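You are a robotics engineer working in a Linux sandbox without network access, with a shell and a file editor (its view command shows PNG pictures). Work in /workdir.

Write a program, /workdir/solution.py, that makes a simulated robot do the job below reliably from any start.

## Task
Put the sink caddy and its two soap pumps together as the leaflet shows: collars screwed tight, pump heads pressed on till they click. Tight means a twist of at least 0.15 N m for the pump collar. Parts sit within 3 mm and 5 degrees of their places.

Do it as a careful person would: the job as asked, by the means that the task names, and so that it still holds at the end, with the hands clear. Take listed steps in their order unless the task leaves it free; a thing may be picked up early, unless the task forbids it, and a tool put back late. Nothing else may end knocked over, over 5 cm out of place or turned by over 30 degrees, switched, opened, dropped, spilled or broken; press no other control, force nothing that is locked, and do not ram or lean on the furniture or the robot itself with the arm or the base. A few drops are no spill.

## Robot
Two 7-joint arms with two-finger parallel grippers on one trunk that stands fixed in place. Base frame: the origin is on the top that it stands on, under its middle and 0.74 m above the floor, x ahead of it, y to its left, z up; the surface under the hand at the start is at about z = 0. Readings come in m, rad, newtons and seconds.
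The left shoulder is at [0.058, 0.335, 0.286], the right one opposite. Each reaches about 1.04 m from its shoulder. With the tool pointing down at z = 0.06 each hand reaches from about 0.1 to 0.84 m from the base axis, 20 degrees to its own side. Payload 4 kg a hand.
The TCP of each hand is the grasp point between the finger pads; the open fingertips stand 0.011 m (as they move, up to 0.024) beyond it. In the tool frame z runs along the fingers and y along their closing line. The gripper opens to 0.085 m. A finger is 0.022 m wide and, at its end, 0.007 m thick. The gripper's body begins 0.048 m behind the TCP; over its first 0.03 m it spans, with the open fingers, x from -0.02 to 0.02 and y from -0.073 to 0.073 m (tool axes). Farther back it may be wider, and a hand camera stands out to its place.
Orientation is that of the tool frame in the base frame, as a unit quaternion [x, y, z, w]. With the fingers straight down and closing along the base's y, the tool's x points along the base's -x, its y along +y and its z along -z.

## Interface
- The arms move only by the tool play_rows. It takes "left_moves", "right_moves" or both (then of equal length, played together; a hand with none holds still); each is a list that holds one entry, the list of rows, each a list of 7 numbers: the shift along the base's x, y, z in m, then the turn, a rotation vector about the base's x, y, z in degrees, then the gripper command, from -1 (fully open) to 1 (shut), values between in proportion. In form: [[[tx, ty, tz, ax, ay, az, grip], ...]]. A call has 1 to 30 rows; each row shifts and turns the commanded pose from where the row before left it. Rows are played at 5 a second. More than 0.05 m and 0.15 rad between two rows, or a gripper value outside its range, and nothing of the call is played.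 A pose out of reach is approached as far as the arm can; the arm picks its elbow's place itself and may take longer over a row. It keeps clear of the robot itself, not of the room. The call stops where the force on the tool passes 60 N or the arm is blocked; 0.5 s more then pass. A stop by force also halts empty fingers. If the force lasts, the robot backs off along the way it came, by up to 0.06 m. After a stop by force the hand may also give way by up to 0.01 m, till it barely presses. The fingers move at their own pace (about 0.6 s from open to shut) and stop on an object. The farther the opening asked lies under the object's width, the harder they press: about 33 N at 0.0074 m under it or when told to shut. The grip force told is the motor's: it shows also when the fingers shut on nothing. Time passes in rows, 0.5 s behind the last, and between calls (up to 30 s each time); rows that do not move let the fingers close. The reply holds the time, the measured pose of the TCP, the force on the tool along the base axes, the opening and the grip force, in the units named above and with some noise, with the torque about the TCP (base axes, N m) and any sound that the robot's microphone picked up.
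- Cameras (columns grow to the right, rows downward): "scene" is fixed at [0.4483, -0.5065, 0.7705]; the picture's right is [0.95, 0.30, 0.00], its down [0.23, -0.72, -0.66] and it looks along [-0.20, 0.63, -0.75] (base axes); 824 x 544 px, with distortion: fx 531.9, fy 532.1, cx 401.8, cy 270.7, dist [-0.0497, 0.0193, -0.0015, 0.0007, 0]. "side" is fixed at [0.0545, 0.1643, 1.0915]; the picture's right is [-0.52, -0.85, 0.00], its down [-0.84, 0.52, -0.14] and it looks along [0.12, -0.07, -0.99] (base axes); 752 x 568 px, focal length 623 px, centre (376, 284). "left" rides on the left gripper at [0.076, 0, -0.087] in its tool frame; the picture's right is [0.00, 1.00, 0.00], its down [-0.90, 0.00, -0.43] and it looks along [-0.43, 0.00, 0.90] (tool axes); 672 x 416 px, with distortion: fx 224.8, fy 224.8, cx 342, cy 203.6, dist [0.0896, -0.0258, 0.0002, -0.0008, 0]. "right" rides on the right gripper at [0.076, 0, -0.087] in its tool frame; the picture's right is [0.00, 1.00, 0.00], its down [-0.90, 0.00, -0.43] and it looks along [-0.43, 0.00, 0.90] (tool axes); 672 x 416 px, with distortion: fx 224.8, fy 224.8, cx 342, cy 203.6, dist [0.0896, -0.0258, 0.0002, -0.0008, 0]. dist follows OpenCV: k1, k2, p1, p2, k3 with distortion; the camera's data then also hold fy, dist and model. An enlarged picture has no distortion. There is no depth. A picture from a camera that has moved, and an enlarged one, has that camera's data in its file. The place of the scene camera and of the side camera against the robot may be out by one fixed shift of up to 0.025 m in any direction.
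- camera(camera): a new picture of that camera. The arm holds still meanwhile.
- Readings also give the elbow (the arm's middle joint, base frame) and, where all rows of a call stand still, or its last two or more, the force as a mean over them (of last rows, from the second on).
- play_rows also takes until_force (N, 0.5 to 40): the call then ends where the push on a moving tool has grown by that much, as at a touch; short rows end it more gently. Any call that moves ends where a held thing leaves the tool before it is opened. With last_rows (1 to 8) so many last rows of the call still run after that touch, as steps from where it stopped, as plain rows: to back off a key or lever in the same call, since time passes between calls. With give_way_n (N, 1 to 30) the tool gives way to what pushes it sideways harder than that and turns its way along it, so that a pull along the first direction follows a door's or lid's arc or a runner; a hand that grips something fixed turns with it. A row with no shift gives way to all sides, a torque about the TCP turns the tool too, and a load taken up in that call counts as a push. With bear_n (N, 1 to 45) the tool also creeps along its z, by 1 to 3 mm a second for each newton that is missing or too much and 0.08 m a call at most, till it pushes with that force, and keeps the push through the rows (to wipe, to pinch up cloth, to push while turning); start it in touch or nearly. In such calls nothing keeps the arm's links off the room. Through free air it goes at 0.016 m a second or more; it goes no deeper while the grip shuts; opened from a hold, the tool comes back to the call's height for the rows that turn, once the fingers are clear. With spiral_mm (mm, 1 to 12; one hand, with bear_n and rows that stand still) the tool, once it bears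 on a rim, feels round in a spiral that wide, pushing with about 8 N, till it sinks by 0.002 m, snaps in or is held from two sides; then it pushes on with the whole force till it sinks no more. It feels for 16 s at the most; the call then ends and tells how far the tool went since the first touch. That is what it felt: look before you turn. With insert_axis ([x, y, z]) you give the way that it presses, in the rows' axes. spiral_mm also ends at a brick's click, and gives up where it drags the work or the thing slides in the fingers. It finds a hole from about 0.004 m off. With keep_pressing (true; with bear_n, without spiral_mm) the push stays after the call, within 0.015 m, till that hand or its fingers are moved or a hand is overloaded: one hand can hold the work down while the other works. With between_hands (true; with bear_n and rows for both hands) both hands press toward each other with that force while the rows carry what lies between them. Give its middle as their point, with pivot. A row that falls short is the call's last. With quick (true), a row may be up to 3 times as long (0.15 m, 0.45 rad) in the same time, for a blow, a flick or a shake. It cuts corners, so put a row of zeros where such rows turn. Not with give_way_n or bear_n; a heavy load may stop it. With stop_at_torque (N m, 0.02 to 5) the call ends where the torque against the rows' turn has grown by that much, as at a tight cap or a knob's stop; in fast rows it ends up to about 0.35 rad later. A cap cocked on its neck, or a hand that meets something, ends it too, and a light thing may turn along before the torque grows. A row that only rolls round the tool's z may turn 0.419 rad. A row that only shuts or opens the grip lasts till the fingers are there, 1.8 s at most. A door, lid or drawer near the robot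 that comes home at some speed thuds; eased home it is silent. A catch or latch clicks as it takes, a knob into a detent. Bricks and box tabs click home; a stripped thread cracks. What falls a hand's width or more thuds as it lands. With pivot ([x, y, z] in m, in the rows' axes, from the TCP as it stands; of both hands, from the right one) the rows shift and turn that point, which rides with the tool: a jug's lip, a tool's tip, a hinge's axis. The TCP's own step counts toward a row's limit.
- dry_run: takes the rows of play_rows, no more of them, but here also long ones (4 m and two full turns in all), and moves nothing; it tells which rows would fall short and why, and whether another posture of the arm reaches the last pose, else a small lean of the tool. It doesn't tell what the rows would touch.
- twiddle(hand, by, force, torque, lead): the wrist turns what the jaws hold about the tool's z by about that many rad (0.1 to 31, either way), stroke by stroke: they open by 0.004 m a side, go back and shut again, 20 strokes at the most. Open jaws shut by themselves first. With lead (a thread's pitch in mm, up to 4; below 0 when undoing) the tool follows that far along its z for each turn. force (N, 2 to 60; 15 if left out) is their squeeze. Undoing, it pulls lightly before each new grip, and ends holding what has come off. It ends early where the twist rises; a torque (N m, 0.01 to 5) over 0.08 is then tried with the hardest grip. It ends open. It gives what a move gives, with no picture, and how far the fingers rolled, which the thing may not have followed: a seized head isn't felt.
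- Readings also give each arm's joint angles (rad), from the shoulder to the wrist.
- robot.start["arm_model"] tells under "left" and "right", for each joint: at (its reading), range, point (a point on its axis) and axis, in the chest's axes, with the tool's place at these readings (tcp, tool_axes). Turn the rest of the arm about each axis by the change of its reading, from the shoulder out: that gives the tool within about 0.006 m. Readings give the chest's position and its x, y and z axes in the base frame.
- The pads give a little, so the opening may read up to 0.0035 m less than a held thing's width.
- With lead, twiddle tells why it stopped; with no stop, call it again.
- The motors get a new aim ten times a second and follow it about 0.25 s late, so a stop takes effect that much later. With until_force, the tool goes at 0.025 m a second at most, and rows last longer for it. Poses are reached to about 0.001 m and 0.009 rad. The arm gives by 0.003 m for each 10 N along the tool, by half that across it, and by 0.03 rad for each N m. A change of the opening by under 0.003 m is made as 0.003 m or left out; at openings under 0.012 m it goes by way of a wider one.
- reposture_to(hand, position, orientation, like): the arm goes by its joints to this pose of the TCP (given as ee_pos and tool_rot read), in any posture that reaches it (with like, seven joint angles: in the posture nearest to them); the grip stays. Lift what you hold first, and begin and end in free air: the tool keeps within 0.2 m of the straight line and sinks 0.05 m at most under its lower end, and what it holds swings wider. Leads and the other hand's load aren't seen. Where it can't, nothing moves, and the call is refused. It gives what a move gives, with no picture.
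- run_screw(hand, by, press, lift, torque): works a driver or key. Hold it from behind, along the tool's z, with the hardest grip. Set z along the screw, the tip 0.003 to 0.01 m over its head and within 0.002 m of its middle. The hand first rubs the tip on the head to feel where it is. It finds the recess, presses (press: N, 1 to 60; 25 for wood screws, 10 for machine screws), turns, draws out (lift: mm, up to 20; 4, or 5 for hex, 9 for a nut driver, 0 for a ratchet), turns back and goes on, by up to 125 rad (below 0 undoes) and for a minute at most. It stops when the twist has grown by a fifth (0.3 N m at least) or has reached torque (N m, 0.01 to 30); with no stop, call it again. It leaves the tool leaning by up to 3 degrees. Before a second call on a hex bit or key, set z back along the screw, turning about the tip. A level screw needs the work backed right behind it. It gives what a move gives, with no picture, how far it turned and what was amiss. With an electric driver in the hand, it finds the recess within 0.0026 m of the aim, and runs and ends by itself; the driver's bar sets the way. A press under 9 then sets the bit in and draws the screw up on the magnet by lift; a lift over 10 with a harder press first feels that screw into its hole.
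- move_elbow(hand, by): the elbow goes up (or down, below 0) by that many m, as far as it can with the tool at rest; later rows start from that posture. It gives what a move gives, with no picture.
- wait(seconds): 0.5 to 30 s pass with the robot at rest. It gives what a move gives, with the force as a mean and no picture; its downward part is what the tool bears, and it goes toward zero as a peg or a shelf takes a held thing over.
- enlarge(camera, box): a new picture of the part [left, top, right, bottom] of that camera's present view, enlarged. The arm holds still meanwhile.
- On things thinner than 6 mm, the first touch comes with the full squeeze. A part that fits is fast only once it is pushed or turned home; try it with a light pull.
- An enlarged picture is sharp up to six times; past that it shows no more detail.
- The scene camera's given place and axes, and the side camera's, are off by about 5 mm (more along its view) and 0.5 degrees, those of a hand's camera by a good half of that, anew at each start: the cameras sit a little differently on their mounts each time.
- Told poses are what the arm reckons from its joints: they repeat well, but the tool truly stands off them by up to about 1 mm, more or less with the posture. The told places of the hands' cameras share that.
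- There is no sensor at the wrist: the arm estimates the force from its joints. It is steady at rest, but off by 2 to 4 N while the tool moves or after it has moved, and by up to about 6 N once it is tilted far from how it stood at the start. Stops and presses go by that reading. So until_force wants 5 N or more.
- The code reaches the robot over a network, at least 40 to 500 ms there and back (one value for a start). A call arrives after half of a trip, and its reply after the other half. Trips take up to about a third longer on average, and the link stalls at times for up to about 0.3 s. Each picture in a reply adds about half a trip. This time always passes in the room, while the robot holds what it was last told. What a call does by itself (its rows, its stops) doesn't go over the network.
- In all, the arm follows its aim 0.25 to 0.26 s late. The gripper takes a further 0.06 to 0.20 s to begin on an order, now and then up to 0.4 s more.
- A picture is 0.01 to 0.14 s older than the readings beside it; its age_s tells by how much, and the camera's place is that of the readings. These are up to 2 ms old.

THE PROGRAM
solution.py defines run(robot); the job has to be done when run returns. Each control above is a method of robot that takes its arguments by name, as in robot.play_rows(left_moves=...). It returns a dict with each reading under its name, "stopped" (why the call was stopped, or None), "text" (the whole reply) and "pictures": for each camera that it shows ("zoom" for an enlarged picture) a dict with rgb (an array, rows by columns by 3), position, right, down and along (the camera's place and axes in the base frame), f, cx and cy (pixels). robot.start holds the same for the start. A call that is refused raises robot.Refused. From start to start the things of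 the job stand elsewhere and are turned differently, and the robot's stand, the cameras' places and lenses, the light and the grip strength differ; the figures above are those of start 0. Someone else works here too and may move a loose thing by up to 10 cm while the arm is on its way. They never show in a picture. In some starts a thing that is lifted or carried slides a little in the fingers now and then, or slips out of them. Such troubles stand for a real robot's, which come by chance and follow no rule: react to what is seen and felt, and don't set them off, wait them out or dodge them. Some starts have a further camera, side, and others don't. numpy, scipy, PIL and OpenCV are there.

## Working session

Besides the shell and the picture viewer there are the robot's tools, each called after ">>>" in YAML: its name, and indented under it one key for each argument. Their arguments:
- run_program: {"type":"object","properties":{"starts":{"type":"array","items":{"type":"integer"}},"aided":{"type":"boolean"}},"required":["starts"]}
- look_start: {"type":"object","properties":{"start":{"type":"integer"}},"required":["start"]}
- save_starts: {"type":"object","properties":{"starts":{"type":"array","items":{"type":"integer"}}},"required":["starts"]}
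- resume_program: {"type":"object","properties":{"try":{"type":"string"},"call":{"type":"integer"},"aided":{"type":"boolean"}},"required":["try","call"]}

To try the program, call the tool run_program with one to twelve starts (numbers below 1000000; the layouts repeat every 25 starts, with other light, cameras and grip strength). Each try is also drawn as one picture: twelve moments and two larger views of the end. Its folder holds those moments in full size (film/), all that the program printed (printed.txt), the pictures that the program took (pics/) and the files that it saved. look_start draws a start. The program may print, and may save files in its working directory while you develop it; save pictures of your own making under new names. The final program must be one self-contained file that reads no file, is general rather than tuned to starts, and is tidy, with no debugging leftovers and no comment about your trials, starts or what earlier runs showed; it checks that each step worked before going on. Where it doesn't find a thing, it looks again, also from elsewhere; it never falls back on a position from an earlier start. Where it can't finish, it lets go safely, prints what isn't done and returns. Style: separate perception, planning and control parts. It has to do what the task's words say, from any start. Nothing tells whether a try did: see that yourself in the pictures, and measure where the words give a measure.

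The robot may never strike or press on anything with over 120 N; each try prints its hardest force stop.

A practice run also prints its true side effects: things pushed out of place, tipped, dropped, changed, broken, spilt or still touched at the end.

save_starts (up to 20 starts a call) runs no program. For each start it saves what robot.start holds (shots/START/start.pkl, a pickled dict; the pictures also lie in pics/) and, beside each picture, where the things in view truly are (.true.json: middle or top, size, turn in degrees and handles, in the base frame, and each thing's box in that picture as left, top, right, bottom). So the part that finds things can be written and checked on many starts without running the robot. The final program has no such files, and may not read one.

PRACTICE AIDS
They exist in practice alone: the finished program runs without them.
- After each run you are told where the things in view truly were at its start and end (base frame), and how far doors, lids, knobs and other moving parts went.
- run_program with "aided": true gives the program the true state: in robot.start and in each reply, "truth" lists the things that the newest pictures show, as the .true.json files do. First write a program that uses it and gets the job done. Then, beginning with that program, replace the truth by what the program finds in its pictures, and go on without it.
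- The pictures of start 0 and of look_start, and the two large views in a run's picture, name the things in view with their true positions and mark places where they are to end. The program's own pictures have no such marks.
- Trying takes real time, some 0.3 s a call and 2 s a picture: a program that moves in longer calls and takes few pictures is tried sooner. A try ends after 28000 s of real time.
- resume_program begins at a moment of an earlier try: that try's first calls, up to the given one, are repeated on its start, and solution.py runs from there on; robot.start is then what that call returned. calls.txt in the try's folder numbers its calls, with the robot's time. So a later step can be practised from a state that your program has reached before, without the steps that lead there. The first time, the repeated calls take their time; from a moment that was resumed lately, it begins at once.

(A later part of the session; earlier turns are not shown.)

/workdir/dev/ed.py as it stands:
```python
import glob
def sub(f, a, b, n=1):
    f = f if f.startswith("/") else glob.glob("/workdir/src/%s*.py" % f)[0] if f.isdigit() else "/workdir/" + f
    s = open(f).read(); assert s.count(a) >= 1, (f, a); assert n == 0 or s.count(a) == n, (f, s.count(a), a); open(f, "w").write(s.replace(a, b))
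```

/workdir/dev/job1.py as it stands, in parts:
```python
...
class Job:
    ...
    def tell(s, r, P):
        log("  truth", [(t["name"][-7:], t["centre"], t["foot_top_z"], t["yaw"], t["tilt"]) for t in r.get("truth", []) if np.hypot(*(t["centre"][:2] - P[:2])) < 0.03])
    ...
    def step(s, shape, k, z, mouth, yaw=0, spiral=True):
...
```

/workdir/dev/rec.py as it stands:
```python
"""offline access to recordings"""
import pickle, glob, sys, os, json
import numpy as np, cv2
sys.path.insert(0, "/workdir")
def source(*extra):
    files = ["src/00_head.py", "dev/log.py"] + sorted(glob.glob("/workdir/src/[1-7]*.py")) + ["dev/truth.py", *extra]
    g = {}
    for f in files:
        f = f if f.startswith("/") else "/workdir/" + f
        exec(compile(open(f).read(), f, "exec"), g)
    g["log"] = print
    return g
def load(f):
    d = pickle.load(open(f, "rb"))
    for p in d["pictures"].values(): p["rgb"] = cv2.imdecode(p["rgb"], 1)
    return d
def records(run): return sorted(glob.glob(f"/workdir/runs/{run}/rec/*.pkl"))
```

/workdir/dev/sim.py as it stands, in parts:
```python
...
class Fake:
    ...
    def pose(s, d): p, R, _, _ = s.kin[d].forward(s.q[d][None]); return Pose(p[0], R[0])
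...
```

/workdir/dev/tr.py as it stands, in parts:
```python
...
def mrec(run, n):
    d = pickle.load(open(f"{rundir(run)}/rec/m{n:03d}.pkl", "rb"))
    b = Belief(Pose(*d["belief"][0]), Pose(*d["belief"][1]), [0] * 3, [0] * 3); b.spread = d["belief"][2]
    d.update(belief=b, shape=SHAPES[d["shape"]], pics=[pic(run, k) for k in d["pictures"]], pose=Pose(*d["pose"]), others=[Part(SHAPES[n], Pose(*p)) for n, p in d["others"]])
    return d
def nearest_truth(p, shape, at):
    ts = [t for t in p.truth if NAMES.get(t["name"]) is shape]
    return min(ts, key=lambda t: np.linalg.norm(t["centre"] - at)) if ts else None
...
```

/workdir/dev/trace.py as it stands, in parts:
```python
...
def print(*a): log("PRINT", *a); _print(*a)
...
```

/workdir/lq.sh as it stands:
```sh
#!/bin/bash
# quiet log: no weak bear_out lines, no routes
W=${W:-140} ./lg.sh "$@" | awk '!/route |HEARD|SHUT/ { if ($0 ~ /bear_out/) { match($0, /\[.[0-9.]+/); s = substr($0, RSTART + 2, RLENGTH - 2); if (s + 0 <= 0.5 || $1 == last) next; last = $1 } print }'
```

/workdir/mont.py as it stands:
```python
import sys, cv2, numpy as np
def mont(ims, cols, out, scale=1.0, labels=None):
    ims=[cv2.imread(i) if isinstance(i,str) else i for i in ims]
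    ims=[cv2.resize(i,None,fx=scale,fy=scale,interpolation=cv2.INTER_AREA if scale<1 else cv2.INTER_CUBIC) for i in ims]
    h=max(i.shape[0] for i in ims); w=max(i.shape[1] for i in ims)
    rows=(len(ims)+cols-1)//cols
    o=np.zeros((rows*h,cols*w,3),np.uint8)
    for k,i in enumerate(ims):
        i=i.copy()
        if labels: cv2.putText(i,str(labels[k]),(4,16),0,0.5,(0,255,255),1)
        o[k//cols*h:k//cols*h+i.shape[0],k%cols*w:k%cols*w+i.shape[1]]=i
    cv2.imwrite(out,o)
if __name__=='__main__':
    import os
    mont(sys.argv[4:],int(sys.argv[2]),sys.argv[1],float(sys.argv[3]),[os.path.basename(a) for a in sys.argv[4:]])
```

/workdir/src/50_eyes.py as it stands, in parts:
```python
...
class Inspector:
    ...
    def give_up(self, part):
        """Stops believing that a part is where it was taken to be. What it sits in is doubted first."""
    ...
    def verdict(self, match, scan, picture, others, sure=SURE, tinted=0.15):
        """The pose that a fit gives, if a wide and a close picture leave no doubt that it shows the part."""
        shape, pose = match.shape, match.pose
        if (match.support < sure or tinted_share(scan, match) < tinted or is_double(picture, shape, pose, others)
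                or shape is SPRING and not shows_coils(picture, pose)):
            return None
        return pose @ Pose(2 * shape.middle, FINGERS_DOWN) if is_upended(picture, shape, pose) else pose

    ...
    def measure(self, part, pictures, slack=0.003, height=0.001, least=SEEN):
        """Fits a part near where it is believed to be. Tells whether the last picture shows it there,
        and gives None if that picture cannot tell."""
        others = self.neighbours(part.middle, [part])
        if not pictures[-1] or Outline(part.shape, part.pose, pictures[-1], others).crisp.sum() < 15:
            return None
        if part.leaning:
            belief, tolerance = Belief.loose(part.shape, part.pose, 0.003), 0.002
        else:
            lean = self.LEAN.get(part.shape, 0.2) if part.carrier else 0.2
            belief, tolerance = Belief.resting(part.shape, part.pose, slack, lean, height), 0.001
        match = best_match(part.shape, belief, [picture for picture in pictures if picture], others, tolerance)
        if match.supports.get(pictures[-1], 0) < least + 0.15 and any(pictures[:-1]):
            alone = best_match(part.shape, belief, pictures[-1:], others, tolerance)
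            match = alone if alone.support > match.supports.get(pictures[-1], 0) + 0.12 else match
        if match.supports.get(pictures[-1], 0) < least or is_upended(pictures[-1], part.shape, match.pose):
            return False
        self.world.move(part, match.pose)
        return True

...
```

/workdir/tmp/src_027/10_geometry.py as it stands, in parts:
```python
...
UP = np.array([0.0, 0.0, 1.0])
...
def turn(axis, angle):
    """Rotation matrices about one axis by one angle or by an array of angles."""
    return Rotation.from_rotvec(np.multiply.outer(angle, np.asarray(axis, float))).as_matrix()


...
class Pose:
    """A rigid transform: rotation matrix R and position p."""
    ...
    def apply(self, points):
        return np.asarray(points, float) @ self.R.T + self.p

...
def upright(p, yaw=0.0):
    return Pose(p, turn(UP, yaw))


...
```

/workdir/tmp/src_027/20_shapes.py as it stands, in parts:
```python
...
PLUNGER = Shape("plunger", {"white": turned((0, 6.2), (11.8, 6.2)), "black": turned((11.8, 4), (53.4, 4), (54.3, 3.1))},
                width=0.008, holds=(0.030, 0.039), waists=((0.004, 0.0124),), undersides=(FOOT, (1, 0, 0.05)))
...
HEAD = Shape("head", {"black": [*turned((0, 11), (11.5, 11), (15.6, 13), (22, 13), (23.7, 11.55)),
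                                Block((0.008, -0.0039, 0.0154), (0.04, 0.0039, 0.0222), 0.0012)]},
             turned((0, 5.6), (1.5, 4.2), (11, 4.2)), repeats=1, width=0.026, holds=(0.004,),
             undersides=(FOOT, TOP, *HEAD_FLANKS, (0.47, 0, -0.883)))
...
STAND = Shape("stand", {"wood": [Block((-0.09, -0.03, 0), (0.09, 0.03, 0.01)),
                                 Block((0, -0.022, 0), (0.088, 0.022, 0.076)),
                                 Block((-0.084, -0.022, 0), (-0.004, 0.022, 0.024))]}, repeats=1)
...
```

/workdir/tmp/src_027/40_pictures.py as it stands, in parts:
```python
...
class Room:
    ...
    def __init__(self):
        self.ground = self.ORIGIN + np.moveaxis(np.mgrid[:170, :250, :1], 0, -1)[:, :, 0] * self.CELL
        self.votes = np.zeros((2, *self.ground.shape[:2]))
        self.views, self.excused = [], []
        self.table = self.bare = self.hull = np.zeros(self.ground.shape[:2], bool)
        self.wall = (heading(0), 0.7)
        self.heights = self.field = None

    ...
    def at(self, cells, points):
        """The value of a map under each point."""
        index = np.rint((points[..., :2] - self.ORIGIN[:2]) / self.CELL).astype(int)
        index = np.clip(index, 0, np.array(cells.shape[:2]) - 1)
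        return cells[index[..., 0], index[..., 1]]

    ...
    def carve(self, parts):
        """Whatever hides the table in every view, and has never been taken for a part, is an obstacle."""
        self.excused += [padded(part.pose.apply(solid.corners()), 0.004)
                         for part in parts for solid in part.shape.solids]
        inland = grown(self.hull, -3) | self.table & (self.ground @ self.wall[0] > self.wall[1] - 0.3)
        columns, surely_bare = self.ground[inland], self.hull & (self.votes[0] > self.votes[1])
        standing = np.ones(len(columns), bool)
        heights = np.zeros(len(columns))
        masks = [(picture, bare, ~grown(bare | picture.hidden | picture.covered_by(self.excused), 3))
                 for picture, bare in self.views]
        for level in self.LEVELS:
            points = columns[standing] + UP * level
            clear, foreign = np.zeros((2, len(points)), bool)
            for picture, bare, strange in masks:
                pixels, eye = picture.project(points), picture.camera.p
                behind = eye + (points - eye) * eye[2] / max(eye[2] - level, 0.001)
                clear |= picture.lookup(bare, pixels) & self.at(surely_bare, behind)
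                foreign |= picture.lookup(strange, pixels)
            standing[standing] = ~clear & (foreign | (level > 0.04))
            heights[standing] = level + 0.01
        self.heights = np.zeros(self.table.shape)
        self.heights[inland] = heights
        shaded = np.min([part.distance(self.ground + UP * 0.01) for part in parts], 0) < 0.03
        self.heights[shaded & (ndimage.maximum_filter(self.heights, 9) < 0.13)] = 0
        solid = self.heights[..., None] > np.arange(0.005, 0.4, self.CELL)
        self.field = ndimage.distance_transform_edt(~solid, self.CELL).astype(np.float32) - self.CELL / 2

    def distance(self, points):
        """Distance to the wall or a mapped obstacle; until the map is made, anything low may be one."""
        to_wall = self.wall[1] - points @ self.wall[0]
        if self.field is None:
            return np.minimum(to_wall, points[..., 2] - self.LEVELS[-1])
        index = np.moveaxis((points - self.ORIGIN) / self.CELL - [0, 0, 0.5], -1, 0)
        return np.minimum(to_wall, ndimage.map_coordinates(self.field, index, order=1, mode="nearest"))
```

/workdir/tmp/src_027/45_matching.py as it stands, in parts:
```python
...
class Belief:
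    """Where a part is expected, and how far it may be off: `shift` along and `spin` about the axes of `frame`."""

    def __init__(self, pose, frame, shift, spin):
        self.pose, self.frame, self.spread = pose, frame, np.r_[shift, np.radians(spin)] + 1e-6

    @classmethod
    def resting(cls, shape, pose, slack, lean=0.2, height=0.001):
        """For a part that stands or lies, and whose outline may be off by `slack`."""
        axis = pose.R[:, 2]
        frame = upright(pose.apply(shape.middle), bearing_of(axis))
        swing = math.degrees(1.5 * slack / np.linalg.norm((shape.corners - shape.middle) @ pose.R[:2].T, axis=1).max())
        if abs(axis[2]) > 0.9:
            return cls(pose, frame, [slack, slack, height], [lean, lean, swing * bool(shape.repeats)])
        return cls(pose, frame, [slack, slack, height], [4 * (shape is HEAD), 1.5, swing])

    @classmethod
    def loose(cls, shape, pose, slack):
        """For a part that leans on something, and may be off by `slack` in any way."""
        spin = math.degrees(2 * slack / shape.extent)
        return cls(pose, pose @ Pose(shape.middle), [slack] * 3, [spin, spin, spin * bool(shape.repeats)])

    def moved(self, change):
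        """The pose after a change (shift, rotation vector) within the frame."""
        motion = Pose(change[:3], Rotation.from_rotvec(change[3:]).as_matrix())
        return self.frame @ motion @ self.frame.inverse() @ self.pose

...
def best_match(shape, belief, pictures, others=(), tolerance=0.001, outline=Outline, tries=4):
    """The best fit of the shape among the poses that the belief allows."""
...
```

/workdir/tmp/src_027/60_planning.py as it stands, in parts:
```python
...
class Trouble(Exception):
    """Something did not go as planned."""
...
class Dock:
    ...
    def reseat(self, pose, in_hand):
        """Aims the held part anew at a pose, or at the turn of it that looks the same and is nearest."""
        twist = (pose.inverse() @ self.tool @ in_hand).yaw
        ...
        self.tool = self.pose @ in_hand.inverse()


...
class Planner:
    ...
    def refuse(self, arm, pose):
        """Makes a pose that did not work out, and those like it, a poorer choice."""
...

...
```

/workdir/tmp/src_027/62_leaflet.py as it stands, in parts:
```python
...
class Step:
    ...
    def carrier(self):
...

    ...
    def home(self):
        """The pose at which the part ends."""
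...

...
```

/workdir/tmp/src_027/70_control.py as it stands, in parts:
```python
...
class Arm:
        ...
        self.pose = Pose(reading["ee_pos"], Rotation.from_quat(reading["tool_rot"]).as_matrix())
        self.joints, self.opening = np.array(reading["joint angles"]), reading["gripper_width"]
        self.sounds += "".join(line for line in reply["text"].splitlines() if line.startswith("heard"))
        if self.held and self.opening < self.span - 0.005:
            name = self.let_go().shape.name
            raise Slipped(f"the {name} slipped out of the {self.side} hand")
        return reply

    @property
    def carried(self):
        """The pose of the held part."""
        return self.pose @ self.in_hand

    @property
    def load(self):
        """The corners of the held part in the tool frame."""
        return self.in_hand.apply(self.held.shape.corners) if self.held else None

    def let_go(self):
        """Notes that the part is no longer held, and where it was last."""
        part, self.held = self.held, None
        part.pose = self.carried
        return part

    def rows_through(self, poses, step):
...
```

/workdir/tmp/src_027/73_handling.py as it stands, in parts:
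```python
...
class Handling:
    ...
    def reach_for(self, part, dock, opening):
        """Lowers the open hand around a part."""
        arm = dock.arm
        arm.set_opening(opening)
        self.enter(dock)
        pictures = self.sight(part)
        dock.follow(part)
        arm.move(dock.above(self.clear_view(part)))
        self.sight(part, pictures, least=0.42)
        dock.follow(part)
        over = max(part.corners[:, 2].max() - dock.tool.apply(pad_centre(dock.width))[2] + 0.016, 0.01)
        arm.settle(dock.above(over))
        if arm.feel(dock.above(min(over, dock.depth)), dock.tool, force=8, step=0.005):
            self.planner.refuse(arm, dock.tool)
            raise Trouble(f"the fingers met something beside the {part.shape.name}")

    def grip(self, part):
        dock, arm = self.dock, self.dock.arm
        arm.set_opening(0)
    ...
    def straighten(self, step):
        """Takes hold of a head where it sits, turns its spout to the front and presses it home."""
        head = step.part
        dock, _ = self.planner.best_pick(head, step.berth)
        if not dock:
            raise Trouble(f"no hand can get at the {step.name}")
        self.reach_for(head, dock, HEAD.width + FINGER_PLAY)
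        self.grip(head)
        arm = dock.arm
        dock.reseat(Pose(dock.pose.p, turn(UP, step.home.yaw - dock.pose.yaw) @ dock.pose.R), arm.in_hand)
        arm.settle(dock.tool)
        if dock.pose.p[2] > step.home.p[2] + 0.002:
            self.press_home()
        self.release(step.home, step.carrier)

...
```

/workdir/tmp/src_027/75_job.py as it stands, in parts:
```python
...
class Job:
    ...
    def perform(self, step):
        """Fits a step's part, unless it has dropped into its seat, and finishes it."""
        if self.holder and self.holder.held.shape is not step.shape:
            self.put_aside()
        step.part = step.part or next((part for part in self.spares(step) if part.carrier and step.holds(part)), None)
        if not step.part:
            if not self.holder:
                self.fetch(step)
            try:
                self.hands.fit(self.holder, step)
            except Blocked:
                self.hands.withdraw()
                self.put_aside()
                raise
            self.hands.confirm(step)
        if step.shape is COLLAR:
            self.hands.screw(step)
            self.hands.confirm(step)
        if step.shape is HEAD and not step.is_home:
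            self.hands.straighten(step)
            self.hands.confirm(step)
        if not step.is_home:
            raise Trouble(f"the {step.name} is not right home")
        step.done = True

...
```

```bash
cd /workdir; cat > tmp/e_abc.py <<'EOF'
import sys; sys.path.insert(0, "dev")
from ed import sub
# a. window sill
sub("40", '''        """Distance to the wall or a mapped obstacle; until the map is made, anything low may be one."""
        to_wall = self.wall[1] - points @ self.wall[0]
''', '''        """Distance to the wall, a sill that may jut out from it, or a mapped obstacle. Until the map is made,
        anything low may be an obstacle."""
        to_wall = self.wall[1] - points @ self.wall[0]
        to_wall = np.minimum(to_wall, np.maximum(to_wall - 0.06, 0.14 - points[..., 2]))
''')
# b. fixtures
sub("40", '''        self.table = self.bare = self.hull = np.zeros(self.ground.shape[:2], bool)
''', '''        self.table = self.bare = self.hull = self.fixtures = np.zeros(self.ground.shape[:2], bool)
''')
sub("40", '''        """Whatever hides the table in every view, and has never been taken for a part, is an obstacle."""
''', '''        """Whatever hides the table in every view, and has never been taken for a part, is an obstacle. Those that
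        were there from the first are the room's fixtures."""
''')
sub("40", '''        solid = self.heights[..., None] > np.arange(0.005, 0.4, self.CELL)
''', '''        self.fixtures = (self.heights > 0) & (self.fixtures | (self.field is None))
        solid = self.heights[..., None] > np.arange(0.005, 0.4, self.CELL)
''')
sub("50", '''        shape, pose = match.shape, match.pose
        if (match.support < sure or''', '''        shape, pose, room = match.shape, match.pose, self.world.room
        sure = 0.65 if room.at(room.fixtures, pose.apply(shape.middle)) else sure
        if (match.support < sure or''')
# c. plunger askew
sub("50", '''        match = best_match(part.shape, belief, [picture for picture in pictures if picture], others, tolerance)
''', '''        views = [picture for picture in pictures if picture]
        match = best_match(part.shape, belief, views, others, tolerance)
        if match.support < 0.6 and part.shape is PLUNGER and part.carrier and part.carrier.shape is STAND:
            askew = best_match(PLUNGER, Belief.tipping(part.pose, slack), views, others)
            if askew.support > match.support + 0.1:
                match, part.leaning = askew, True
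''')
sub("45", '''    def moved(self, change):
        """The pose after a change''', '''    @classmethod
    def tipping(cls, pose, slack):
        """For a part that stands in a wide hole, where it may tip about its foot."""
        return cls(pose, upright(pose.p), [slack, slack, 0.001], [7, 7, 0])

    def moved(self, change):
        """The pose after a change''')
EOF
python3 tmp/e_abc.py; cat > dev/t_tip.py <<'EOF'
from tr import *
import time
for n in (108, 109, 111, 112, 113, 104, 105, 133, 143):
    d = mrec("027_start100", n); b = d["belief"]
    t = time.time()
    m = best_match(PLUNGER, Belief.tipping(b.pose, 0.003), d["pics"], d["others"])
    tr_ = nearest_truth(d["pics"][-1], PLUNGER, m.pose.p)
    print(n, "was %.2f now %.2f lean %.1f" % (d["support"], m.support, math.degrees(m.pose.lean)), np.round(1000 * (m.pose.apply(PLUNGER.middle) - tr_["centre"]), 1), "%.1fs" % (time.time() - t))
EOF
cd dev; python3 t_tip.py
```

```text
108 was 0.66 now 0.86 lean 13.6 [-1.9  1.  -1.1] 0.4s
109 was 0.27 now 0.50 lean 15.4 [-5.9 -0.3 -1.4] 0.4s
111 was 0.43 now 0.53 lean 16.4 [ 0.2 -3.1 -1.1] 0.4s
112 was 0.44 now 0.77 lean 14.0 [-3.1  2.5 -3.4] 0.8s
113 was 0.32 now 0.89 lean 13.7 [-1.9  1.8 -0.6] 0.4s
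104 was 0.86 now 0.88 lean 0.1 [-1.2  1.  -0.4] 0.4s
105 was 0.66 now 0.66 lean 0.1 [-0.6  1.1 -0.6] 1.0s
133 was 0.81 now 0.81 lean 0.4 [-1.9  1.2 -0. ] 0.3s
143 was 0.75 now 0.74 lean 0.3 [-0.6  0.  -1.1] 0.4s
```

```bash
cd /workdir; W=170 ./lq.sh 027_start104 | grep -n -E "spring|PRINT|STEP" | head -50; sed -n 1,271p src/20_shapes.py | grep -n -E "CADDY|SPRING|CUP|POCKET" 
```

```text
7: 19 0 m018 bear_out spring sup ['0.53'] change 2.1 -1.2 -0.2 0.0 0.0 0.0 err 0.7 -0.6 -0.2 yaw 0.0 tilt 0.0/0
12: 40 0 m049 bear_out spring sup ['0.57'] change -0.3 1.5 -0.1 -0.0 0.0 0.0 err -0.3 1.0 -0.1 yaw 0.0 tilt 0.0/0
27: 97 96 STEP amber bottle rss 299 MB
41: 132 167 STEP green bottle rss 299 MB
49: 149 206 PRINT Setback: the green bottle slipped out of the left hand.
53: 153 211 STEP green bottle rss 327 MB
67: 185 259 STEP barrel for the amber bottle rss 327 MB
74: 202 287 PRINT Setback: the barrel slipped out of the left hand.
78: 209 295 STEP barrel for the amber bottle rss 349 MB
92: 241 351 STEP barrel for the green bottle rss 349 MB
100: 263 387 PRINT Setback: the barrel slipped out of the left hand.
104: 269 394 STEP barrel for the green bottle rss 349 MB
105: 269 394 STEP spring for the amber bottle rss 349 MB
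106: 270 401 dock get spring left [ 0.2547 0.003 -0.0001] tilt -15 cost 0.5
107: 273 405 m130 measure spring sup ['0.68'] change -0.2 -0.9 -0.2 0.1 -0.1 -0.0 err 0.3 0.2 -0.3 yaw 0.0 tilt 0.1/0
108: 276 408 m131 measure spring sup ['0.70', '0.74'] change 0.2 0.1 0.6 -0.0 0.1 0.0 err 0.5 0.0 0.3 yaw 0.0 tilt 0.1/0
109: 281 417 grip spring 0.0115
110: 283 419 dock put spring left [0.2897 0.3562 0.1132] tilt -15 cost 1.2
114: 294 436 DROP spring [0.2856 0.3561 0.139 ]
115: 297 438 TRUTH pump spring [0.325 0.282 0.014] 90
116: 298 441 PRINT Setback: the spring slipped out of the left hand.
119: 312 455 m140 bear_out spring sup ['0.52'] change 4.1 -2.1 -0.3 -0.0 -0.0 -21.6 err 133.3 235.5 -7.2 yaw 0.0 tilt 90.0/0
120: 312 455 verdict spring sup 0.52 tint 0.89 REJECTED
122: 318 463 m143 bear_out spring sup ['0.98'] change -2.5 -2.6 -0.0 0.0 -0.5 15.4 true tilt 90 centre err [ 53.4001 -84.5466 -8.2241]
123: 318 463 verdict spring sup 0.98 tint 0.00 REJECTED
125: 326 474 verdict spring sup 0.47 tint 0.90 REJECTED
130: 352 507 m162 bear_out spring sup ['0.83'] change 7.2 -4.2 0.1 0.0 0.3 -0.3 err 272.0 332.9 -6.9 yaw 0.0 tilt 90.3/0
131: 352 507 verdict spring sup 0.83 tint 1.00 REJECTED
135: 366 528 m168 bear_out spring sup ['0.57'] change 5.4 4.8 -0.3 0.0 0.0 -30.1 true tilt 90 centre err [-381.4166 -317.6634 -8.4663]
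136: 366 528 verdict spring sup 0.57 tint 0.09 REJECTED
142: 396 571 verdict spring sup 0.48 tint 0.11 REJECTED
144: 403 584 m184 bear_out spring sup ['0.62'] change 3.9 -3.0 0.0 -0.0 -0.0 0.0 err -232.6 -122.0 0.0 yaw 0.0 tilt 0.0/0
145: 403 584 verdict spring sup 0.62 tint 1.00 REJECTED
146: 404 584 m185 bear_out spring sup ['0.63'] change 10.5 4.8 -0.2 -0.0 -0.0 0.0 err -234.0 -130.3 -0.2 yaw 0.0 tilt 0.0/0
147: 404 584 verdict spring sup 0.63 tint 1.00 REJECTED
149: 412 604 m187 bear_out spring sup ['0.55'] change -7.7 -2.9 0.0 0.0 -0.4 2.9 true tilt 90 centre err [-312.3647 -594.8465 -8.159 ]
150: 412 604 verdict spring sup 0.55 tint 0.48 REJECTED
151: 414 604 verdict spring sup 0.47 tint 1.00 REJECTED
153: 422 611 leaning p195 masked p196 spring at [0.2737 0.2678 0.015 ]: sup 0.53 [0.2873 0.3384 0.1069] true tilt 90 centre err [-37.7235 56.3669 92.9036] (2 s)
154: 422 611 verdict spring sup 0.53 tint 1.00 REJECTED
155: 423 611 leaning p197 masked p198 spring at [0.2921 0.192 0.015 ]: sup 0.63 [0.2977 0.2183 0.0397] true tilt 90 centre err [-27.2713 -63.7221 25.667 ] (1 s)
156: 423 611 verdict spring sup 0.63 tint 0.93 REJECTED
158: 427 622 verdict spring sup 0.45 tint 1.00 REJECTED
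159: 431 622 leaning p204 masked p205 spring at [0.2468 0.3029 0.015 ]: sup 0.49 [0.2824 0.3453 0.1059] true tilt 90 centre err [-42.5633 63.2614 91.9395] (1 s)
160: 431 622 verdict spring sup 0.49 tint 1.00 REJECTED
161: 432 622 leaning p206 masked p207 spring at [0.2397 0.2789 0.015 ]: sup 0.54 [0.2838 0.3446 0.1071] true tilt 90 centre err [-41.1576 62.5943 93.1465] (1 s)
162: 432 622 verdict spring sup 0.54 tint 1.00 REJECTED
163: 433 622 leaning p208 masked p209 spring at [0.2436 0.3699 0.015 ]: sup 0.53 [0.2629 0.3877 0.044 ] err 9.9 -91.3 31.3 yaw 0.0 tilt 62.8/0 (1 s)
164: 433 622 verdict spring sup 0.53 tint 1.00 REJECTED
166: 437 636 verdict spring sup 0.49 tint 1.00 REJECTED
195:POCKET = 0.076
196:CADDY = Shape("caddy", {"grey": [Block((-0.116, -0.04, 0), (0.116, 0.04, 0.036), 0.004)]},
197:              [Block((x - 0.027, -0.027, 0.008), (x + 0.027, 0.027, 0.036)) for x in (-POCKET, POCKET)]
205:SPRING = Shape("spring", {"steel": turned((0, 5.8), (25.5, 5.8))}, turned((0, 5), (25.5, 5)),
217:CUP = Shape("cup", {"mirror": turned((0, 26), (47.6, 26))}, turned((2, 24.2), (47.6, 24.2)),
```

```bash
cd /workdir; sed -n 110,271p src/20_shapes.py
```

```text
        return self.pose.apply(self.solid.corners())

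    def lines(self, eye, spacing, hollow=False):
        for points, along, crispness in self.solid.lines(self.pose.inverse().apply(eye), spacing, hollow):
            yield self.pose.apply(points), along @ self.pose.R.T, crispness


def turned(*profile):
    """The drums of a turned form, from (height, radius) pairs in millimetres."""
    profile = np.array(profile) / 1000
    return [Drum(low, high, radius, top) for (low, radius), (high, top) in zip(profile, profile[1:]) if high > low]


class Shape:
    """A kind of part, standing on the origin of its own frame.

    `pieces` gives its solids by colour and `hollows` what is cut out of them. `repeats` is how often it
    looks the same in one turn about z (0: it is round). The fingers take it across `width`, reaching
    down to one of the heights in `holds`; to shift it they may also take it at one of its `waists`, each a
    height and a width. It can lie on the table with one of `undersides` pointing down.
    """

    def __init__(self, name, pieces, hollows=(), repeats=0, width=None, holds=(), waists=(), undersides=(FOOT,)):
        self.name, self.hollows, self.repeats, self.width, self.holds = name, hollows, repeats, width, holds
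        self.waists, self.undersides = waists, undersides
        self.solids = [solid for solids in pieces.values() for solid in solids]
        self.colours = [colour for colour, solids in pieces.items() for _ in solids]
        self.hulls = [solid.hull() for solid in self.solids]
        self.corners = np.unique(np.concatenate([solid.corners() for solid in self.solids]).round(5), axis=0)
        self.height = self.corners[:, 2].max()
        self.middle = UP * self.height / 2
        self.extent = np.linalg.norm(self.corners - self.middle, axis=1).max() + 0.002

    def distance(self, p):
        return functools.reduce(np.minimum, (solid.distance(p) for solid in self.solids))

    def contains(self, p, depth=0.0002):
        inside = self.distance(p) < -depth
        for hollow in self.hollows:
            inside[inside] = hollow.distance(p[inside] - UP * depth) > depth
        return inside

    def turns(self):
        """The turns about z that leave the part looking the same."""
        return circle(self.repeats or 36)

    def rests(self):
        """The poses in which it rests on the table with its middle over the origin."""
        turns = [Rotation.align_vectors([-UP], [down])[0].as_matrix() for down in self.undersides]
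        return [Pose([*-(R @ self.middle)[:2], -(np.concatenate(self.hulls) @ R[2]).min()], R) for R in turns]

    def flesh(self):
        """For each colour, a few points spread through the pieces of that colour that no other colour covers."""
        points = np.random.default_rng(0).uniform(self.corners.min(0), self.corners.max(0), (20000, 3))
        within = {colour: np.min([s.distance(points) for s, c in zip(self.solids, self.colours) if c == colour], 0)
                  for colour in self.colours}
        covered = np.sum([distance < 0.006 for distance in within.values()], 0) > 1
        flesh = {colour: points[(distance < -0.0015) & ~covered][:12] for colour, distance in within.items()}
        return {colour: points for colour, points in flesh.items() if len(points)}


class Group(Shape):
    """Several shapes that stand together, each at its pose."""

    def __init__(self, members, repeats):
        self.members, pieces = members, {}
        for shape, pose in members:
            for colour, solid in zip(shape.colours, shape.solids):
                pieces.setdefault(colour, []).append(Placed(solid, pose))
        hollows = [Placed(hollow, pose) for shape, pose in members for hollow in shape.hollows]
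        super().__init__(members[0][0].name, pieces, hollows, repeats=repeats)

    def contains(self, p, depth=0.0002):
        return np.any([shape.contains((p - pose.p) @ pose.R, depth) for shape, pose in self.members], 0)


def bottle(colour):
    body = Block((-0.0261, -0.0261, 0), (0.0261, 0.0261, 0.086), 0.0045)
    return Shape(colour + " bottle", {colour: [body, *turned((86, 12), (92, 12), (93, 13.1), (103, 13.1), (104, 12))]},
                 turned((70, 9.7), (104, 9.7)), repeats=4, width=0.052, holds=(0.060, 0.048),
                 waists=((0.018, 0.052), (0.04, 0.052)), undersides=(FOOT, SIDE))


POCKET = 0.076
CADDY = Shape("caddy", {"grey": [Block((-0.116, -0.04, 0), (0.116, 0.04, 0.036), 0.004)]},
              [Block((x - 0.027, -0.027, 0.008), (x + 0.027, 0.027, 0.036)) for x in (-POCKET, POCKET)]
              + turned((8, 27), (36, 27)), repeats=2, width=0.08, holds=(0.008,))
AMBER_BOTTLE = bottle("amber")
GREEN_BOTTLE = bottle("green")
BARREL = Shape("barrel", {"white": turned((0, 2.55), (55, 2.55), (62, 8.7), (94.5, 8.7), (94.5, 12.5), (96.6, 12.5),
                                          (96.6, 8.65), (107.3, 8.65))},
               turned((64, 6.6), (107.3, 6.6)), width=0.0175, holds=(0.099,), waists=((0.075, 0.0175),),
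               undersides=((1, 0, -0.105),))
SPRING = Shape("spring", {"steel": turned((0, 5.8), (25.5, 5.8))}, turned((0, 5), (25.5, 5)),
               width=0.012, holds=(0.014, 0.006), undersides=(FOOT, SIDE))
PLUNGER = Shape("plunger", {"white": turned((0, 6.2), (11.8, 6.2)), "black": turned((11.8, 4), (53.4, 4), (54.3, 3.1))},
                width=0.008, holds=(0.030, 0.039), waists=((0.004, 0.0124),), undersides=(FOOT, (1, 0, 0.05)))
COLLAR = Shape("collar", {"black": turned((0, 16.6), (16, 16.6), (16, 16.2), (26.3, 16.2), (30, 14))},
               turned((0, 14), (28, 14), (28, 4.65), (30, 4.65)), width=0.033, holds=(0.008,),
               undersides=(FOOT, SIDE, TOP))
HEAD_FLANKS = ((0.23, 0.97, -0.13), (0.23, -0.97, -0.13))
HEAD = Shape("head", {"black": [*turned((0, 11), (11.5, 11), (15.6, 13), (22, 13), (23.7, 11.55)),
                                Block((0.008, -0.0039, 0.0154), (0.04, 0.0039, 0.0222), 0.0012)]},
             turned((0, 5.6), (1.5, 4.2), (11, 4.2)), repeats=1, width=0.026, holds=(0.004,),
             undersides=(FOOT, TOP, *HEAD_FLANKS, (0.47, 0, -0.883)))
CUP = Shape("cup", {"mirror": turned((0, 26), (47.6, 26))}, turned((2, 24.2), (47.6, 24.2)),
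            width=0.052, holds=(0.035, 0.02), undersides=(FOOT, SIDE, TOP))
BRUSH = Shape("brush", {"wood": turned((0, 21.4), (28, 18.6), (28, 21), (37.2, 21), (43.8, 10.8), (56.2, 10.8),
                                       (63.3, 16.5), (72.5, 16.5), (80, 12))},
              width=0.0325, holds=(0.058,), waists=((0.031, 0.042),), undersides=(FOOT, (1, 0, 0.05)))
STAND = Shape("stand", {"wood": [Block((-0.09, -0.03, 0), (0.09, 0.03, 0.01)),
                                 Block((0, -0.022, 0), (0.088, 0.022, 0.076)),
                                 Block((-0.084, -0.022, 0), (-0.004, 0.022, 0.024))]}, repeats=1)
STAND_SEATS = [(BARREL, Pose((0.022, 0, 0.018))), (BARREL, Pose((0.0665, 0, 0.018))),
               (PLUNGER, Pose((-0.0245, 0, 0.014))), (PLUNGER, Pose((-0.0645, 0, 0.014)))]

WIDEST_OPENING = 0.085
FINGERTIP_BALLS = 10
PAD_EDGES = np.array([
    [(11, 49.0, -25.5), (11, 49.0, 4.5)], [(11, 44.0, -25.5), (11, 44.0, 4.5)], [(11, 42.5, -25.5), (11, 42.5, 4.5)],
    [(-11, 42.5, -23.0), (-11, 42.5, 4.5)], [(-5, 42.5, 11.0), (5, 42.5, 11.0)], [(10, 42.5, -26.5), (-2, 42.5, -26.5)],
    [(11, 44.2, -26.5), (11, 48.6, -26.5)], [(11, 43.0, 7.45), (11, 48.0, 7.45)]]) / 1000


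def fingertip(opening):
    """How far the fingertips stand beyond the TCP at this opening."""
    return 0.0244 - 0.057 * (1 - math.sqrt(1 - ((opening / 2 - 0.006) / 0.057) ** 2))


@functools.lru_cache(maxsize=32)
def hand_balls(opening):
    """Balls (x, y, z, radius, least gap) in the tool frame that cover the hand, the fingertips first."""
    tip, y = fingertip(opening), opening / 2
    elbow = (0.060 + 0.08 * opening, -0.063 - 0.34 * opening)
    ends, balls = [], [(0, 0, -0.069, 0.02, 0.003), (0, 0, -0.115, 0.04, 0.006), (0.08, 0, -0.099, 0.024, 0.006),
                       (0.05, 0, -0.11, 0.02, 0.006), (-0.046, 0, -0.105, 0.024, 0.004)]
    balls += [(0, 0, z, 0.045, 0.008) for z in (-0.15, -0.19, -0.23, -0.27)]
    for side in (-1, 1):
        ends += [(x, side * (y + 0.0035), tip - 0.0035, 0.0035, 0.0007) for x in (-0.0075, 0, 0.0075)]
        balls += [(0, side * 0.025, -0.08, 0.02, 0.003), (0.06, side * 0.025, -0.153, 0.026, 0.006)]
        for x in (-1, 1):
            ends += [(x * 0.005, side * (y + 0.007), tip - 0.013, 0.007, 0.001)]
            balls += [(x * 0.005, side * (y + 0.007), tip - back, 0.007, 0.001) for back in (0.023, 0.033)]
            balls += [(x * 0.01, side * (y + 0.02), tip - 0.046, 0.012, 0.002),
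                      (x * 0.008, side * (y / 2 + 0.01), -0.045, 0.012, 0.002),
                      (x * 0.008, side * (y + 0.02 + elbow[0]) / 2, (tip - 0.046 + elbow[1]) / 2, 0.012, 0.002),
                      (x * 0.008, side * (elbow[0] - 0.003), elbow[1], 0.012, 0.002)]
    return np.array(ends + balls)


def rod_distance(p, a, b):
    """Distance to the line from a to b."""
    a, along = np.asarray(a, float), np.subtract(b, a)
    share = np.clip((p - a) @ along / (along @ along), 0, 1)
    return np.linalg.norm(p - a - share[..., None] * along, axis=-1)


TRUNK = Shape("trunk", {"grey": [Drum(0, 0.085, 0.05), Block((-0.115, -0.03, 0.08), (0.07, 0.03, 0.13))]})
MAST = ((0, 0, 0.1), (-0.215, 0, 1.0), 0.018)
LINK_RADIUS = 0.047
```

```bash
cd /workdir; W=200 ./lg.sh 027_start104 294 330 | head -50; sed -n 1,176p src/47_search.py | grep -n "def \|class "
```

```text
 294 436 DROP spring [0.2856 0.3561 0.139 ]
 297 438 TRUTH pump spring [0.325 0.282 0.014] 90
 298 441 SHUT left play_rows 0.0237 0.0 [0.2945 0.3554 0.1789] [0.2945 0.3554 0.1788] [-0.2, 0.9, -1.9] t: 440.6
 298 441 PRINT Setback: the spring slipped out of the left hand.
 303 448 scan p117 left [0.2934 0.3552 0.2232]
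 304 448 m135 bear_out spring sup ['0.45'] change -0.2 8.8 -0.2 -0.0 0.5 3.3 true tilt 90 centre err [ -36.5858 -162.6932 -8.4059]
 305 448 m136 bear_out spring sup ['0.15'] change -5.8 1.0 0.2 -0.0 -0.0 -0.0 true tilt 90 centre err [-190.54 -29.4407 -1.0177]
 306 448 m137 bear_out spring sup ['0.19'] change 3.5 6.8 0.1 0.0 0.0 -0.0 err -29.3 87.4 0.1 yaw 0.0 tilt 0.0/0
 307 448 m138 bear_out spring sup ['0.35'] change -8.0 -10.2 0.1 -0.0 0.0 -0.0 err 27.2 -85.6 0.1 yaw 0.0 tilt 0.0/0
 309 453 scan p122 left [0.2384 0.265 0.34 ]
 311 455 m139 bear_out spring sup ['0.37'] change 1.8 1.2 -0.2 -0.0 0.2 30.3 err 132.9 298.1 -7.2 yaw 0.0 tilt 90.2/0
 312 455 m140 bear_out spring sup ['0.52'] change 4.1 -2.1 -0.3 -0.0 -0.0 -21.6 err 133.3 235.5 -7.2 yaw 0.0 tilt 90.0/0
 312 455 verdict spring sup 0.52 tint 0.89 REJECTED
 313 455 m141 bear_out spring sup ['0.34'] change 1.1 0.8 0.1 0.0 0.1 -16.9 err 134.7 184.7 -6.9 yaw 0.0 tilt 90.1/0
 314 455 m142 bear_out spring sup ['0.15'] change -1.6 -2.0 0.1 0.0 0.2 -17.5 err 285.1 88.3 -6.8 yaw 0.0 tilt 90.2/0
 316 460 scan p127 left [0.2054 0.2077 0.34 ]
 318 463 m143 bear_out spring sup ['0.98'] change -2.5 -2.6 -0.0 0.0 -0.5 15.4 true tilt 90 centre err [ 53.4001 -84.5466 -8.2241]
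 318 463 verdict spring sup 0.98 tint 0.00 REJECTED
 319 463 m144 bear_out spring sup ['0.16'] change 0.9 3.8 -0.1 -0.0 -0.0 -0.0 true tilt 90 centre err [-183.0771 -391.2784 -1.3691]
 320 463 m145 bear_out spring sup ['0.24'] change 5.0 -5.2 -0.3 -0.0 -0.0 0.0 err 137.1 218.7 -0.3 yaw 0.0 tilt 0.0/0
 321 463 m146 bear_out spring sup ['0.25'] change -0.2 -0.6 -0.1 0.0 -0.0 -0.0 err 127.9 163.3 -0.1 yaw 0.0 tilt 0.0/0
 323 471 scan p132 left [0.2503 0.3303 0.3398]
 325 474 m147 bear_out spring sup ['0.12'] change -0.2 -0.3 0.0 -0.0 -0.1 -28.6 err 164.3 79.5 -6.9 yaw 0.0 tilt 89.9/0
 326 474 m148 bear_out spring sup ['0.47'] change -2.1 0.7 -0.1 -0.0 0.6 25.4 err 134.0 295.9 -7.0 yaw 0.0 tilt 90.6/0
 326 474 verdict spring sup 0.47 tint 0.90 REJECTED
 327 474 m149 bear_out spring sup ['0.43'] change -1.8 1.7 -0.0 -0.0 0.6 22.4 err 134.3 232.9 -7.0 yaw 0.0 tilt 90.5/0
 328 474 m150 bear_out spring sup ['0.25'] change 8.6 -4.4 -0.1 -0.0 0.0 0.0 err 136.7 218.8 -0.1 yaw 0.0 tilt 0.0/0
 330 478 scan p137 left [0.4408 0.3295 0.3399]
7:class Sighting:
10:    def __init__(self, shape, pose, score=0.0):
14:    def middle(self):
17:    def is_like(self, other):
22:def rivals(shape, pose, rests):
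35:def credit(match):
40:def tinted_share(scan, match):
49:def is_double(picture, shape, pose, others):
56:def places_with_colour(scan, shape, rest, spots):
82:def sightings(scan, shape, rest, spots):
102:def facings(shape):
110:def stray_patches(scan, shape, known):
117:def stray_spots(picture, patches, part):
129:def masked_but_for(picture, wide, patches):
138:def likely_turns(picture, masked, shape, point):
153:def landings(shape, pose, eye, others):
165:def leaning_match(picture, masked, shape, point, others):
```

```bash
cd /workdir; cat > tmp/e_ef.py <<'EOF'
import sys; sys.path.insert(0, "dev")
from ed import sub
sub("73", '''            self.planner.refuse(arm, dock.tool)
            raise Trouble(f"the fingers did not close on the {part.shape.name}")
''', '''            self.planner.refuse(arm, dock.tool)
            if arm.opening < dock.width:
                self.inspector.give_up(part)
            raise Trouble(f"the fingers did not close on the {part.shape.name}")
''')
sub("62", '''    @property
    def is_home(self):
''', '''    @property
    def overhang(self):
        """How far a head leans out toward its spout, with the plunger under it; 0 where that is too little to tell."""
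        offset = (self.part.middle - self.home.apply(self.shape.middle)) @ self.home.R[:, 0]
        return offset if offset > 0.0022 else 0.0

    @property
    def is_home(self):
''')
sub("75", '''        if step.shape is HEAD and not step.is_home:
''', '''        if step.shape is HEAD and (step.overhang or not step.is_home):
''')
sub("73", '''        """Takes hold of a head where it sits, turns its spout to the front and presses it home."""
''', '''        """Takes hold of a head where it sits, sets it upright with its spout to the front, and presses it home."""
''')
sub("73", '''        self.grip(head)
        arm = dock.arm
        dock.reseat(Pose(dock.pose.p, turn(UP, step.home.yaw - dock.pose.yaw) @ dock.pose.R), arm.in_hand)
''', '''        arm, place = dock.arm, dock.pose.p - step.overhang * step.home.R[:, 0]
        self.grip(head)
        dock.reseat(Pose(place, turn(UP, step.home.yaw - dock.pose.yaw) @ dock.pose.R), arm.in_hand)
''')
EOF
python3 tmp/e_ef.py; cat src/70_control.py; cat dev/sim.py | head -60
```

```text
# ======================================================================================
# Control: one arm
# ======================================================================================

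class OutOfReach(Trouble):
    """The arm did not get to where it was sent."""


class Slipped(Trouble):
    """The held part left the fingers."""


class Arm:
    """Drives one arm and keeps track of its readings and of what it holds."""

    FELL_SHORT = "it fell short of its aim"

    def __init__(self, robot, side):
        self.robot, self.side = robot, side
        self.kinematics = Kinematics(robot.start, side)
        self.held = self.in_hand = self.span = None
        self.squeeze, self.sounds, self.swaying = -1.0, "", False
        self.read(robot.start)

    def read(self, reply):
        reading = {key[len(self.side) + 1:]: value for key, value in reply.items() if key.startswith(self.side)}
        self.pose = Pose(reading["ee_pos"], Rotation.from_quat(reading["tool_rot"]).as_matrix())
        self.joints, self.opening = np.array(reading["joint angles"]), reading["gripper_width"]
        self.sounds += "".join(line for line in reply["text"].splitlines() if line.startswith("heard"))
        if self.held and self.opening < self.span - 0.005:
            name = self.let_go().shape.name
            raise Slipped(f"the {name} slipped out of the {self.side} hand")
        return reply

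    @property
    def carried(self):
        """The pose of the held part."""
        return self.pose @ self.in_hand

    @property
    def load(self):
        """The corners of the held part in the tool frame."""
        return self.in_hand.apply(self.held.shape.corners) if self.held else None

    def let_go(self):
        """Notes that the part is no longer held, and where it was last."""
        part, self.held = self.held, None
        part.pose = self.carried
        return part

    def rows_through(self, poses, step):
        rows, last = [], self.pose
        for pose in poses:
            shift, spin = last.step_to(pose)
            count = max(1, math.ceil(max(np.linalg.norm(shift) / step, np.linalg.norm(spin) / min(0.14, 8 * step))))
            rows += [[*(shift / count).tolist(), *np.degrees(spin / count).tolist(), self.squeeze]] * count
            last = pose
        return rows

    def play(self, rows, **options):
        """Plays rows and tells why they did not get to their end, if they did not."""
        for first in range(0, len(rows), 30):
            batch, aim = rows[first:first + 30], self.pose
            for row in batch:
                aim = Pose(aim.p + row[:3], Rotation.from_rotvec(row[3:6], degrees=True).as_matrix() @ aim.R)
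            self.swaying = np.abs(np.array(batch)[-2:, :6]).max() > 1e-6
            reply = self.read(self.robot.play_rows(**{self.side + "_moves": [batch]}, **options))
            shift, spin = self.pose.step_to(aim)
            if reply["stopped"] or np.linalg.norm(shift) > 0.006 or np.linalg.norm(spin) > 0.05:
                return reply["stopped"] or self.FELL_SHORT
        return None

    def move(self, *poses, step=0.03):
        """Straight moves through free air."""
        stopped = self.play(self.rows_through(poses, step))
        if stopped == self.FELL_SHORT and math.dist(self.pose.p, poses[-1].p) < 0.02:
            stopped = self.play(self.rows_through(poses[-1:], step))
        if stopped:
            raise OutOfReach(f"the {self.side} arm was stopped: {stopped}")

    def settle(self, goal):
        """A straight move that is then put right, to end exactly at the goal."""
        for _ in range(3):
            shift, spin = self.pose.step_to(goal)
            if np.linalg.norm(shift) > 0.0003 or np.linalg.norm(spin) > 0.004:
                self.move(goal, goal, goal, step=0.02)

    def steady(self):
        """Lets the arm come to rest; a move's last reading is taken a little before that."""
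        if self.swaying:
            self.rest(0.5)

    def follow(self, corners, goal):
        """Follows a path that is straight in the joints between its corners.

        Rows lead only the tool, so a stretch on which the elbow would stray is gone by the joints."""
        ends = [a + (b - a) * (k + 1) / count for a, b in zip(corners, corners[1:])
                for count in [1 + int(abs(b[0] - a[0]) / 1.3)] for k in range(count)]
        for end in ends:
            path = np.linspace(self.joints, end, 40)
            p, R, _, _ = self.kinematics.forward(path)
            last = goal if end is ends[-1] else Pose(p[-1], R[-1])
            if self.kinematics.drift(path) < 0.35 or not self.reposture(last, end):
                spin = Rotation.from_matrix(R[1:] @ R[:-1].transpose(0, 2, 1)).magnitude()
                shift = np.linalg.norm(np.diff(p, axis=0), axis=1)
                effort = np.r_[0, np.cumsum(np.maximum(shift / 0.04, spin / 0.13))]
                marks = np.linspace(0, effort[-1], math.ceil(effort[-1]) + 2)[1:]
                shares = np.interp(marks, effort, np.linspace(0, 1, 40))
                p, R, _, _ = self.kinematics.forward(path[0] + shares[:, None] * (end - path[0]))
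                self.move(*(Pose(*pose) for pose in zip(p[:-1], R[:-1])), last, step=0.048)

    def reposture(self, goal, joints):
        """Goes to a pose by the joints; tells whether the robot took that on."""
        try:
            reply = self.robot.reposture_to(hand=self.side, position=goal.p.tolist(), like=joints.tolist(),
                                            orientation=Rotation.from_matrix(goal.R).as_quat().tolist())
        except self.robot.Refused:
            return False
        self.swaying = True
        if self.read(reply)["stopped"] or np.linalg.norm(self.pose.p - goal.p) > 0.012:
            raise OutOfReach(f"the {self.side} arm was stopped on its way: {reply['stopped']}")
        return True

    def feel(self, *poses, force=6.0, step=0.0025):
        """Moves until the tool touches something; tells whether it did."""
        return self.play(self.rows_through(poses, step), until_force=force) is not None

    def wiggle_in(self):
        """Bears down on a rim and feels round for the way in."""
        self.play([[0, 0, 0, 0, 0, 0, self.squeeze]] * 2, bear_n=8, spiral_mm=3, insert_axis=[0, 0, -1])

    def roll(self, angle):
        """Turns the hand about its own axis."""
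        count = 1 + int(abs(angle) / 0.4)
        stopped = self.play([[0, 0, 0, *np.degrees(self.pose.R[:, 2] * angle / count).tolist(), self.squeeze]] * count)
        if stopped:
            raise OutOfReach(f"the {self.side} hand could not turn: {stopped}")

    def twist(self, angle, torque, lead):
        """Turns what is between the fingers and ends open. Gives how far they rolled and why they stopped."""
        reply = self.read(self.robot.twiddle(hand=self.side, by=angle, force=15, torque=torque, lead=lead))
        self.squeeze = self.command_for(self.opening)
        return reply["fingers rolled"], reply["stopped"]

    @staticmethod
    def command_for(opening):
        return float(np.clip(1 - 2 * opening / WIDEST_OPENING, -1, 1))

    def set_opening(self, opening):
        if self.squeeze != self.command_for(opening):
            self.squeeze = self.command_for(opening)
            self.play([[0, 0, 0, 0, 0, 0, self.squeeze]])

    def rest(self, seconds):
        self.swaying = False
        self.read(self.robot.wait(seconds=seconds))
"""offline run of the job's logic with a kinematic robot and perfect sight"""
from rec import *
import time, traceback
G = source(); globals().update({k: v for k, v in G.items() if not k.startswith("__")})
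np.set_printoptions(precision=3, suppress=True, linewidth=200)
VERBOSE = os.environ.get("V")
class Fake:
    class Refused(Exception): pass
    def __init__(s, k):
        s.start = pickle.load(open(f"/workdir/shots/{k}/start.pkl", "rb")); s.t = 0; s.n = dict(rows=0, repost=0)
        s.kin = {d: Kinematics(s.start, d) for d in ("left", "right")}
        s.q = {d: np.array(s.start[d + "_joint angles"]) for d in s.kin}; s.w = {d: 0.085 for d in s.kin}; s.turned = 0
    def pose(s, d): p, R, _, _ = s.kin[d].forward(s.q[d][None]); return Pose(p[0], R[0])
    def reply(s, stopped=None, **more):
        r = dict(stopped=stopped, text="", **more)
        for d in s.kin:
            P = s.pose(d); r.update({d + "_ee_pos": P.p, d + "_tool_rot": Rotation.from_matrix(P.R).as_quat(), d + "_joint angles": s.q[d].copy(), d + "_gripper_width": s.w[d]})
        return r
    def goto(s, d, P):
        q = s.q[d][None].copy()
        for _ in range(3): s.kin[d]._approach(q, P.p[None], P.R[None], list(range(7)))
        s.q[d] = np.clip(q[0], *s.kin[d].limits.T)
    def play_rows(s, until_force=None, **k):
        d = "left" if "left_moves" in k else "right"; rows = k[d + "_moves"][0]; P = s.pose(d); dock = s.job.hands.dock; s.t += 0.7
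        arm = s.job.arms[d == "right"]
        for row in rows:
            assert np.linalg.norm(row[:3]) <= 0.05 and np.linalg.norm(np.radians(row[3:6])) <= 0.419
            P = Pose(P.p + row[:3], Rotation.from_rotvec(row[3:6], degrees=True).as_matrix() @ P.R); s.t += 0.2
            if until_force and arm.held and P.p[2] < dock.tool.p[2] - 0.0005:
                s.goto(d, dock.tool); r = s.reply("touch"); r["text"] = "heard: snap"; return r
            s.goto(d, P); w = (1 - row[6]) / 2 * 0.085
            s.w[d] = dock.width if row[6] == 1 and dock else (s.w[d] if row[6] == 1 else w)
        return s.reply()
    def reposture_to(s, hand, position, orientation, like):
        s.t += 1.25 + 2.8 * np.abs(s.q[hand] - like).max(); s.n["repost"] += 1
        s.q[hand] = np.array(like); s.goto(hand, Pose(position, Rotation.from_quat(orientation).as_matrix())); return s.reply()
    def twiddle(s, hand, by, **k):
        s.t += 4.5 + 2 * by; s.turned += by; done = s.turned > 18.8
        P = s.pose(hand)
        for a in np.linspace(0, by, 12): s.goto(hand, P.spun(a))
        if done: s.turned = 0
        return s.reply("torque" if done else None, **{"fingers rolled": by})
    def wait(s, seconds): return s.reply()
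def simulate(k, change=None):
    robot = Fake(k); job = robot.job = Job(robot); data = pickle.load(open(f"/workdir/tmp/room{k}.pkl", "rb"))
    job.world.room.__dict__.update(data["room"])
    for part, (p, R) in zip(job.world.parts, data["poses"]): part.pose, part.known = Pose(p, R), True
    job.explore = lambda: None
    site_cost = Site.cost
    def cost(self, pose):
        c = site_cost(self, pose)
        if VERBOSE: print("site", pose.p, "%.0f" % math.degrees(pose.yaw), c)
        return c
    Site.cost = cost
    job.eyes.close = lambda *a, **k: None
    job.inspector.measure = lambda *a, **k: True
    job.inspector.measure_held = lambda *a, **k: None
    job.inspector.seated = lambda *a, **k: 0.0
    if change: change(job)
    notes = []
```

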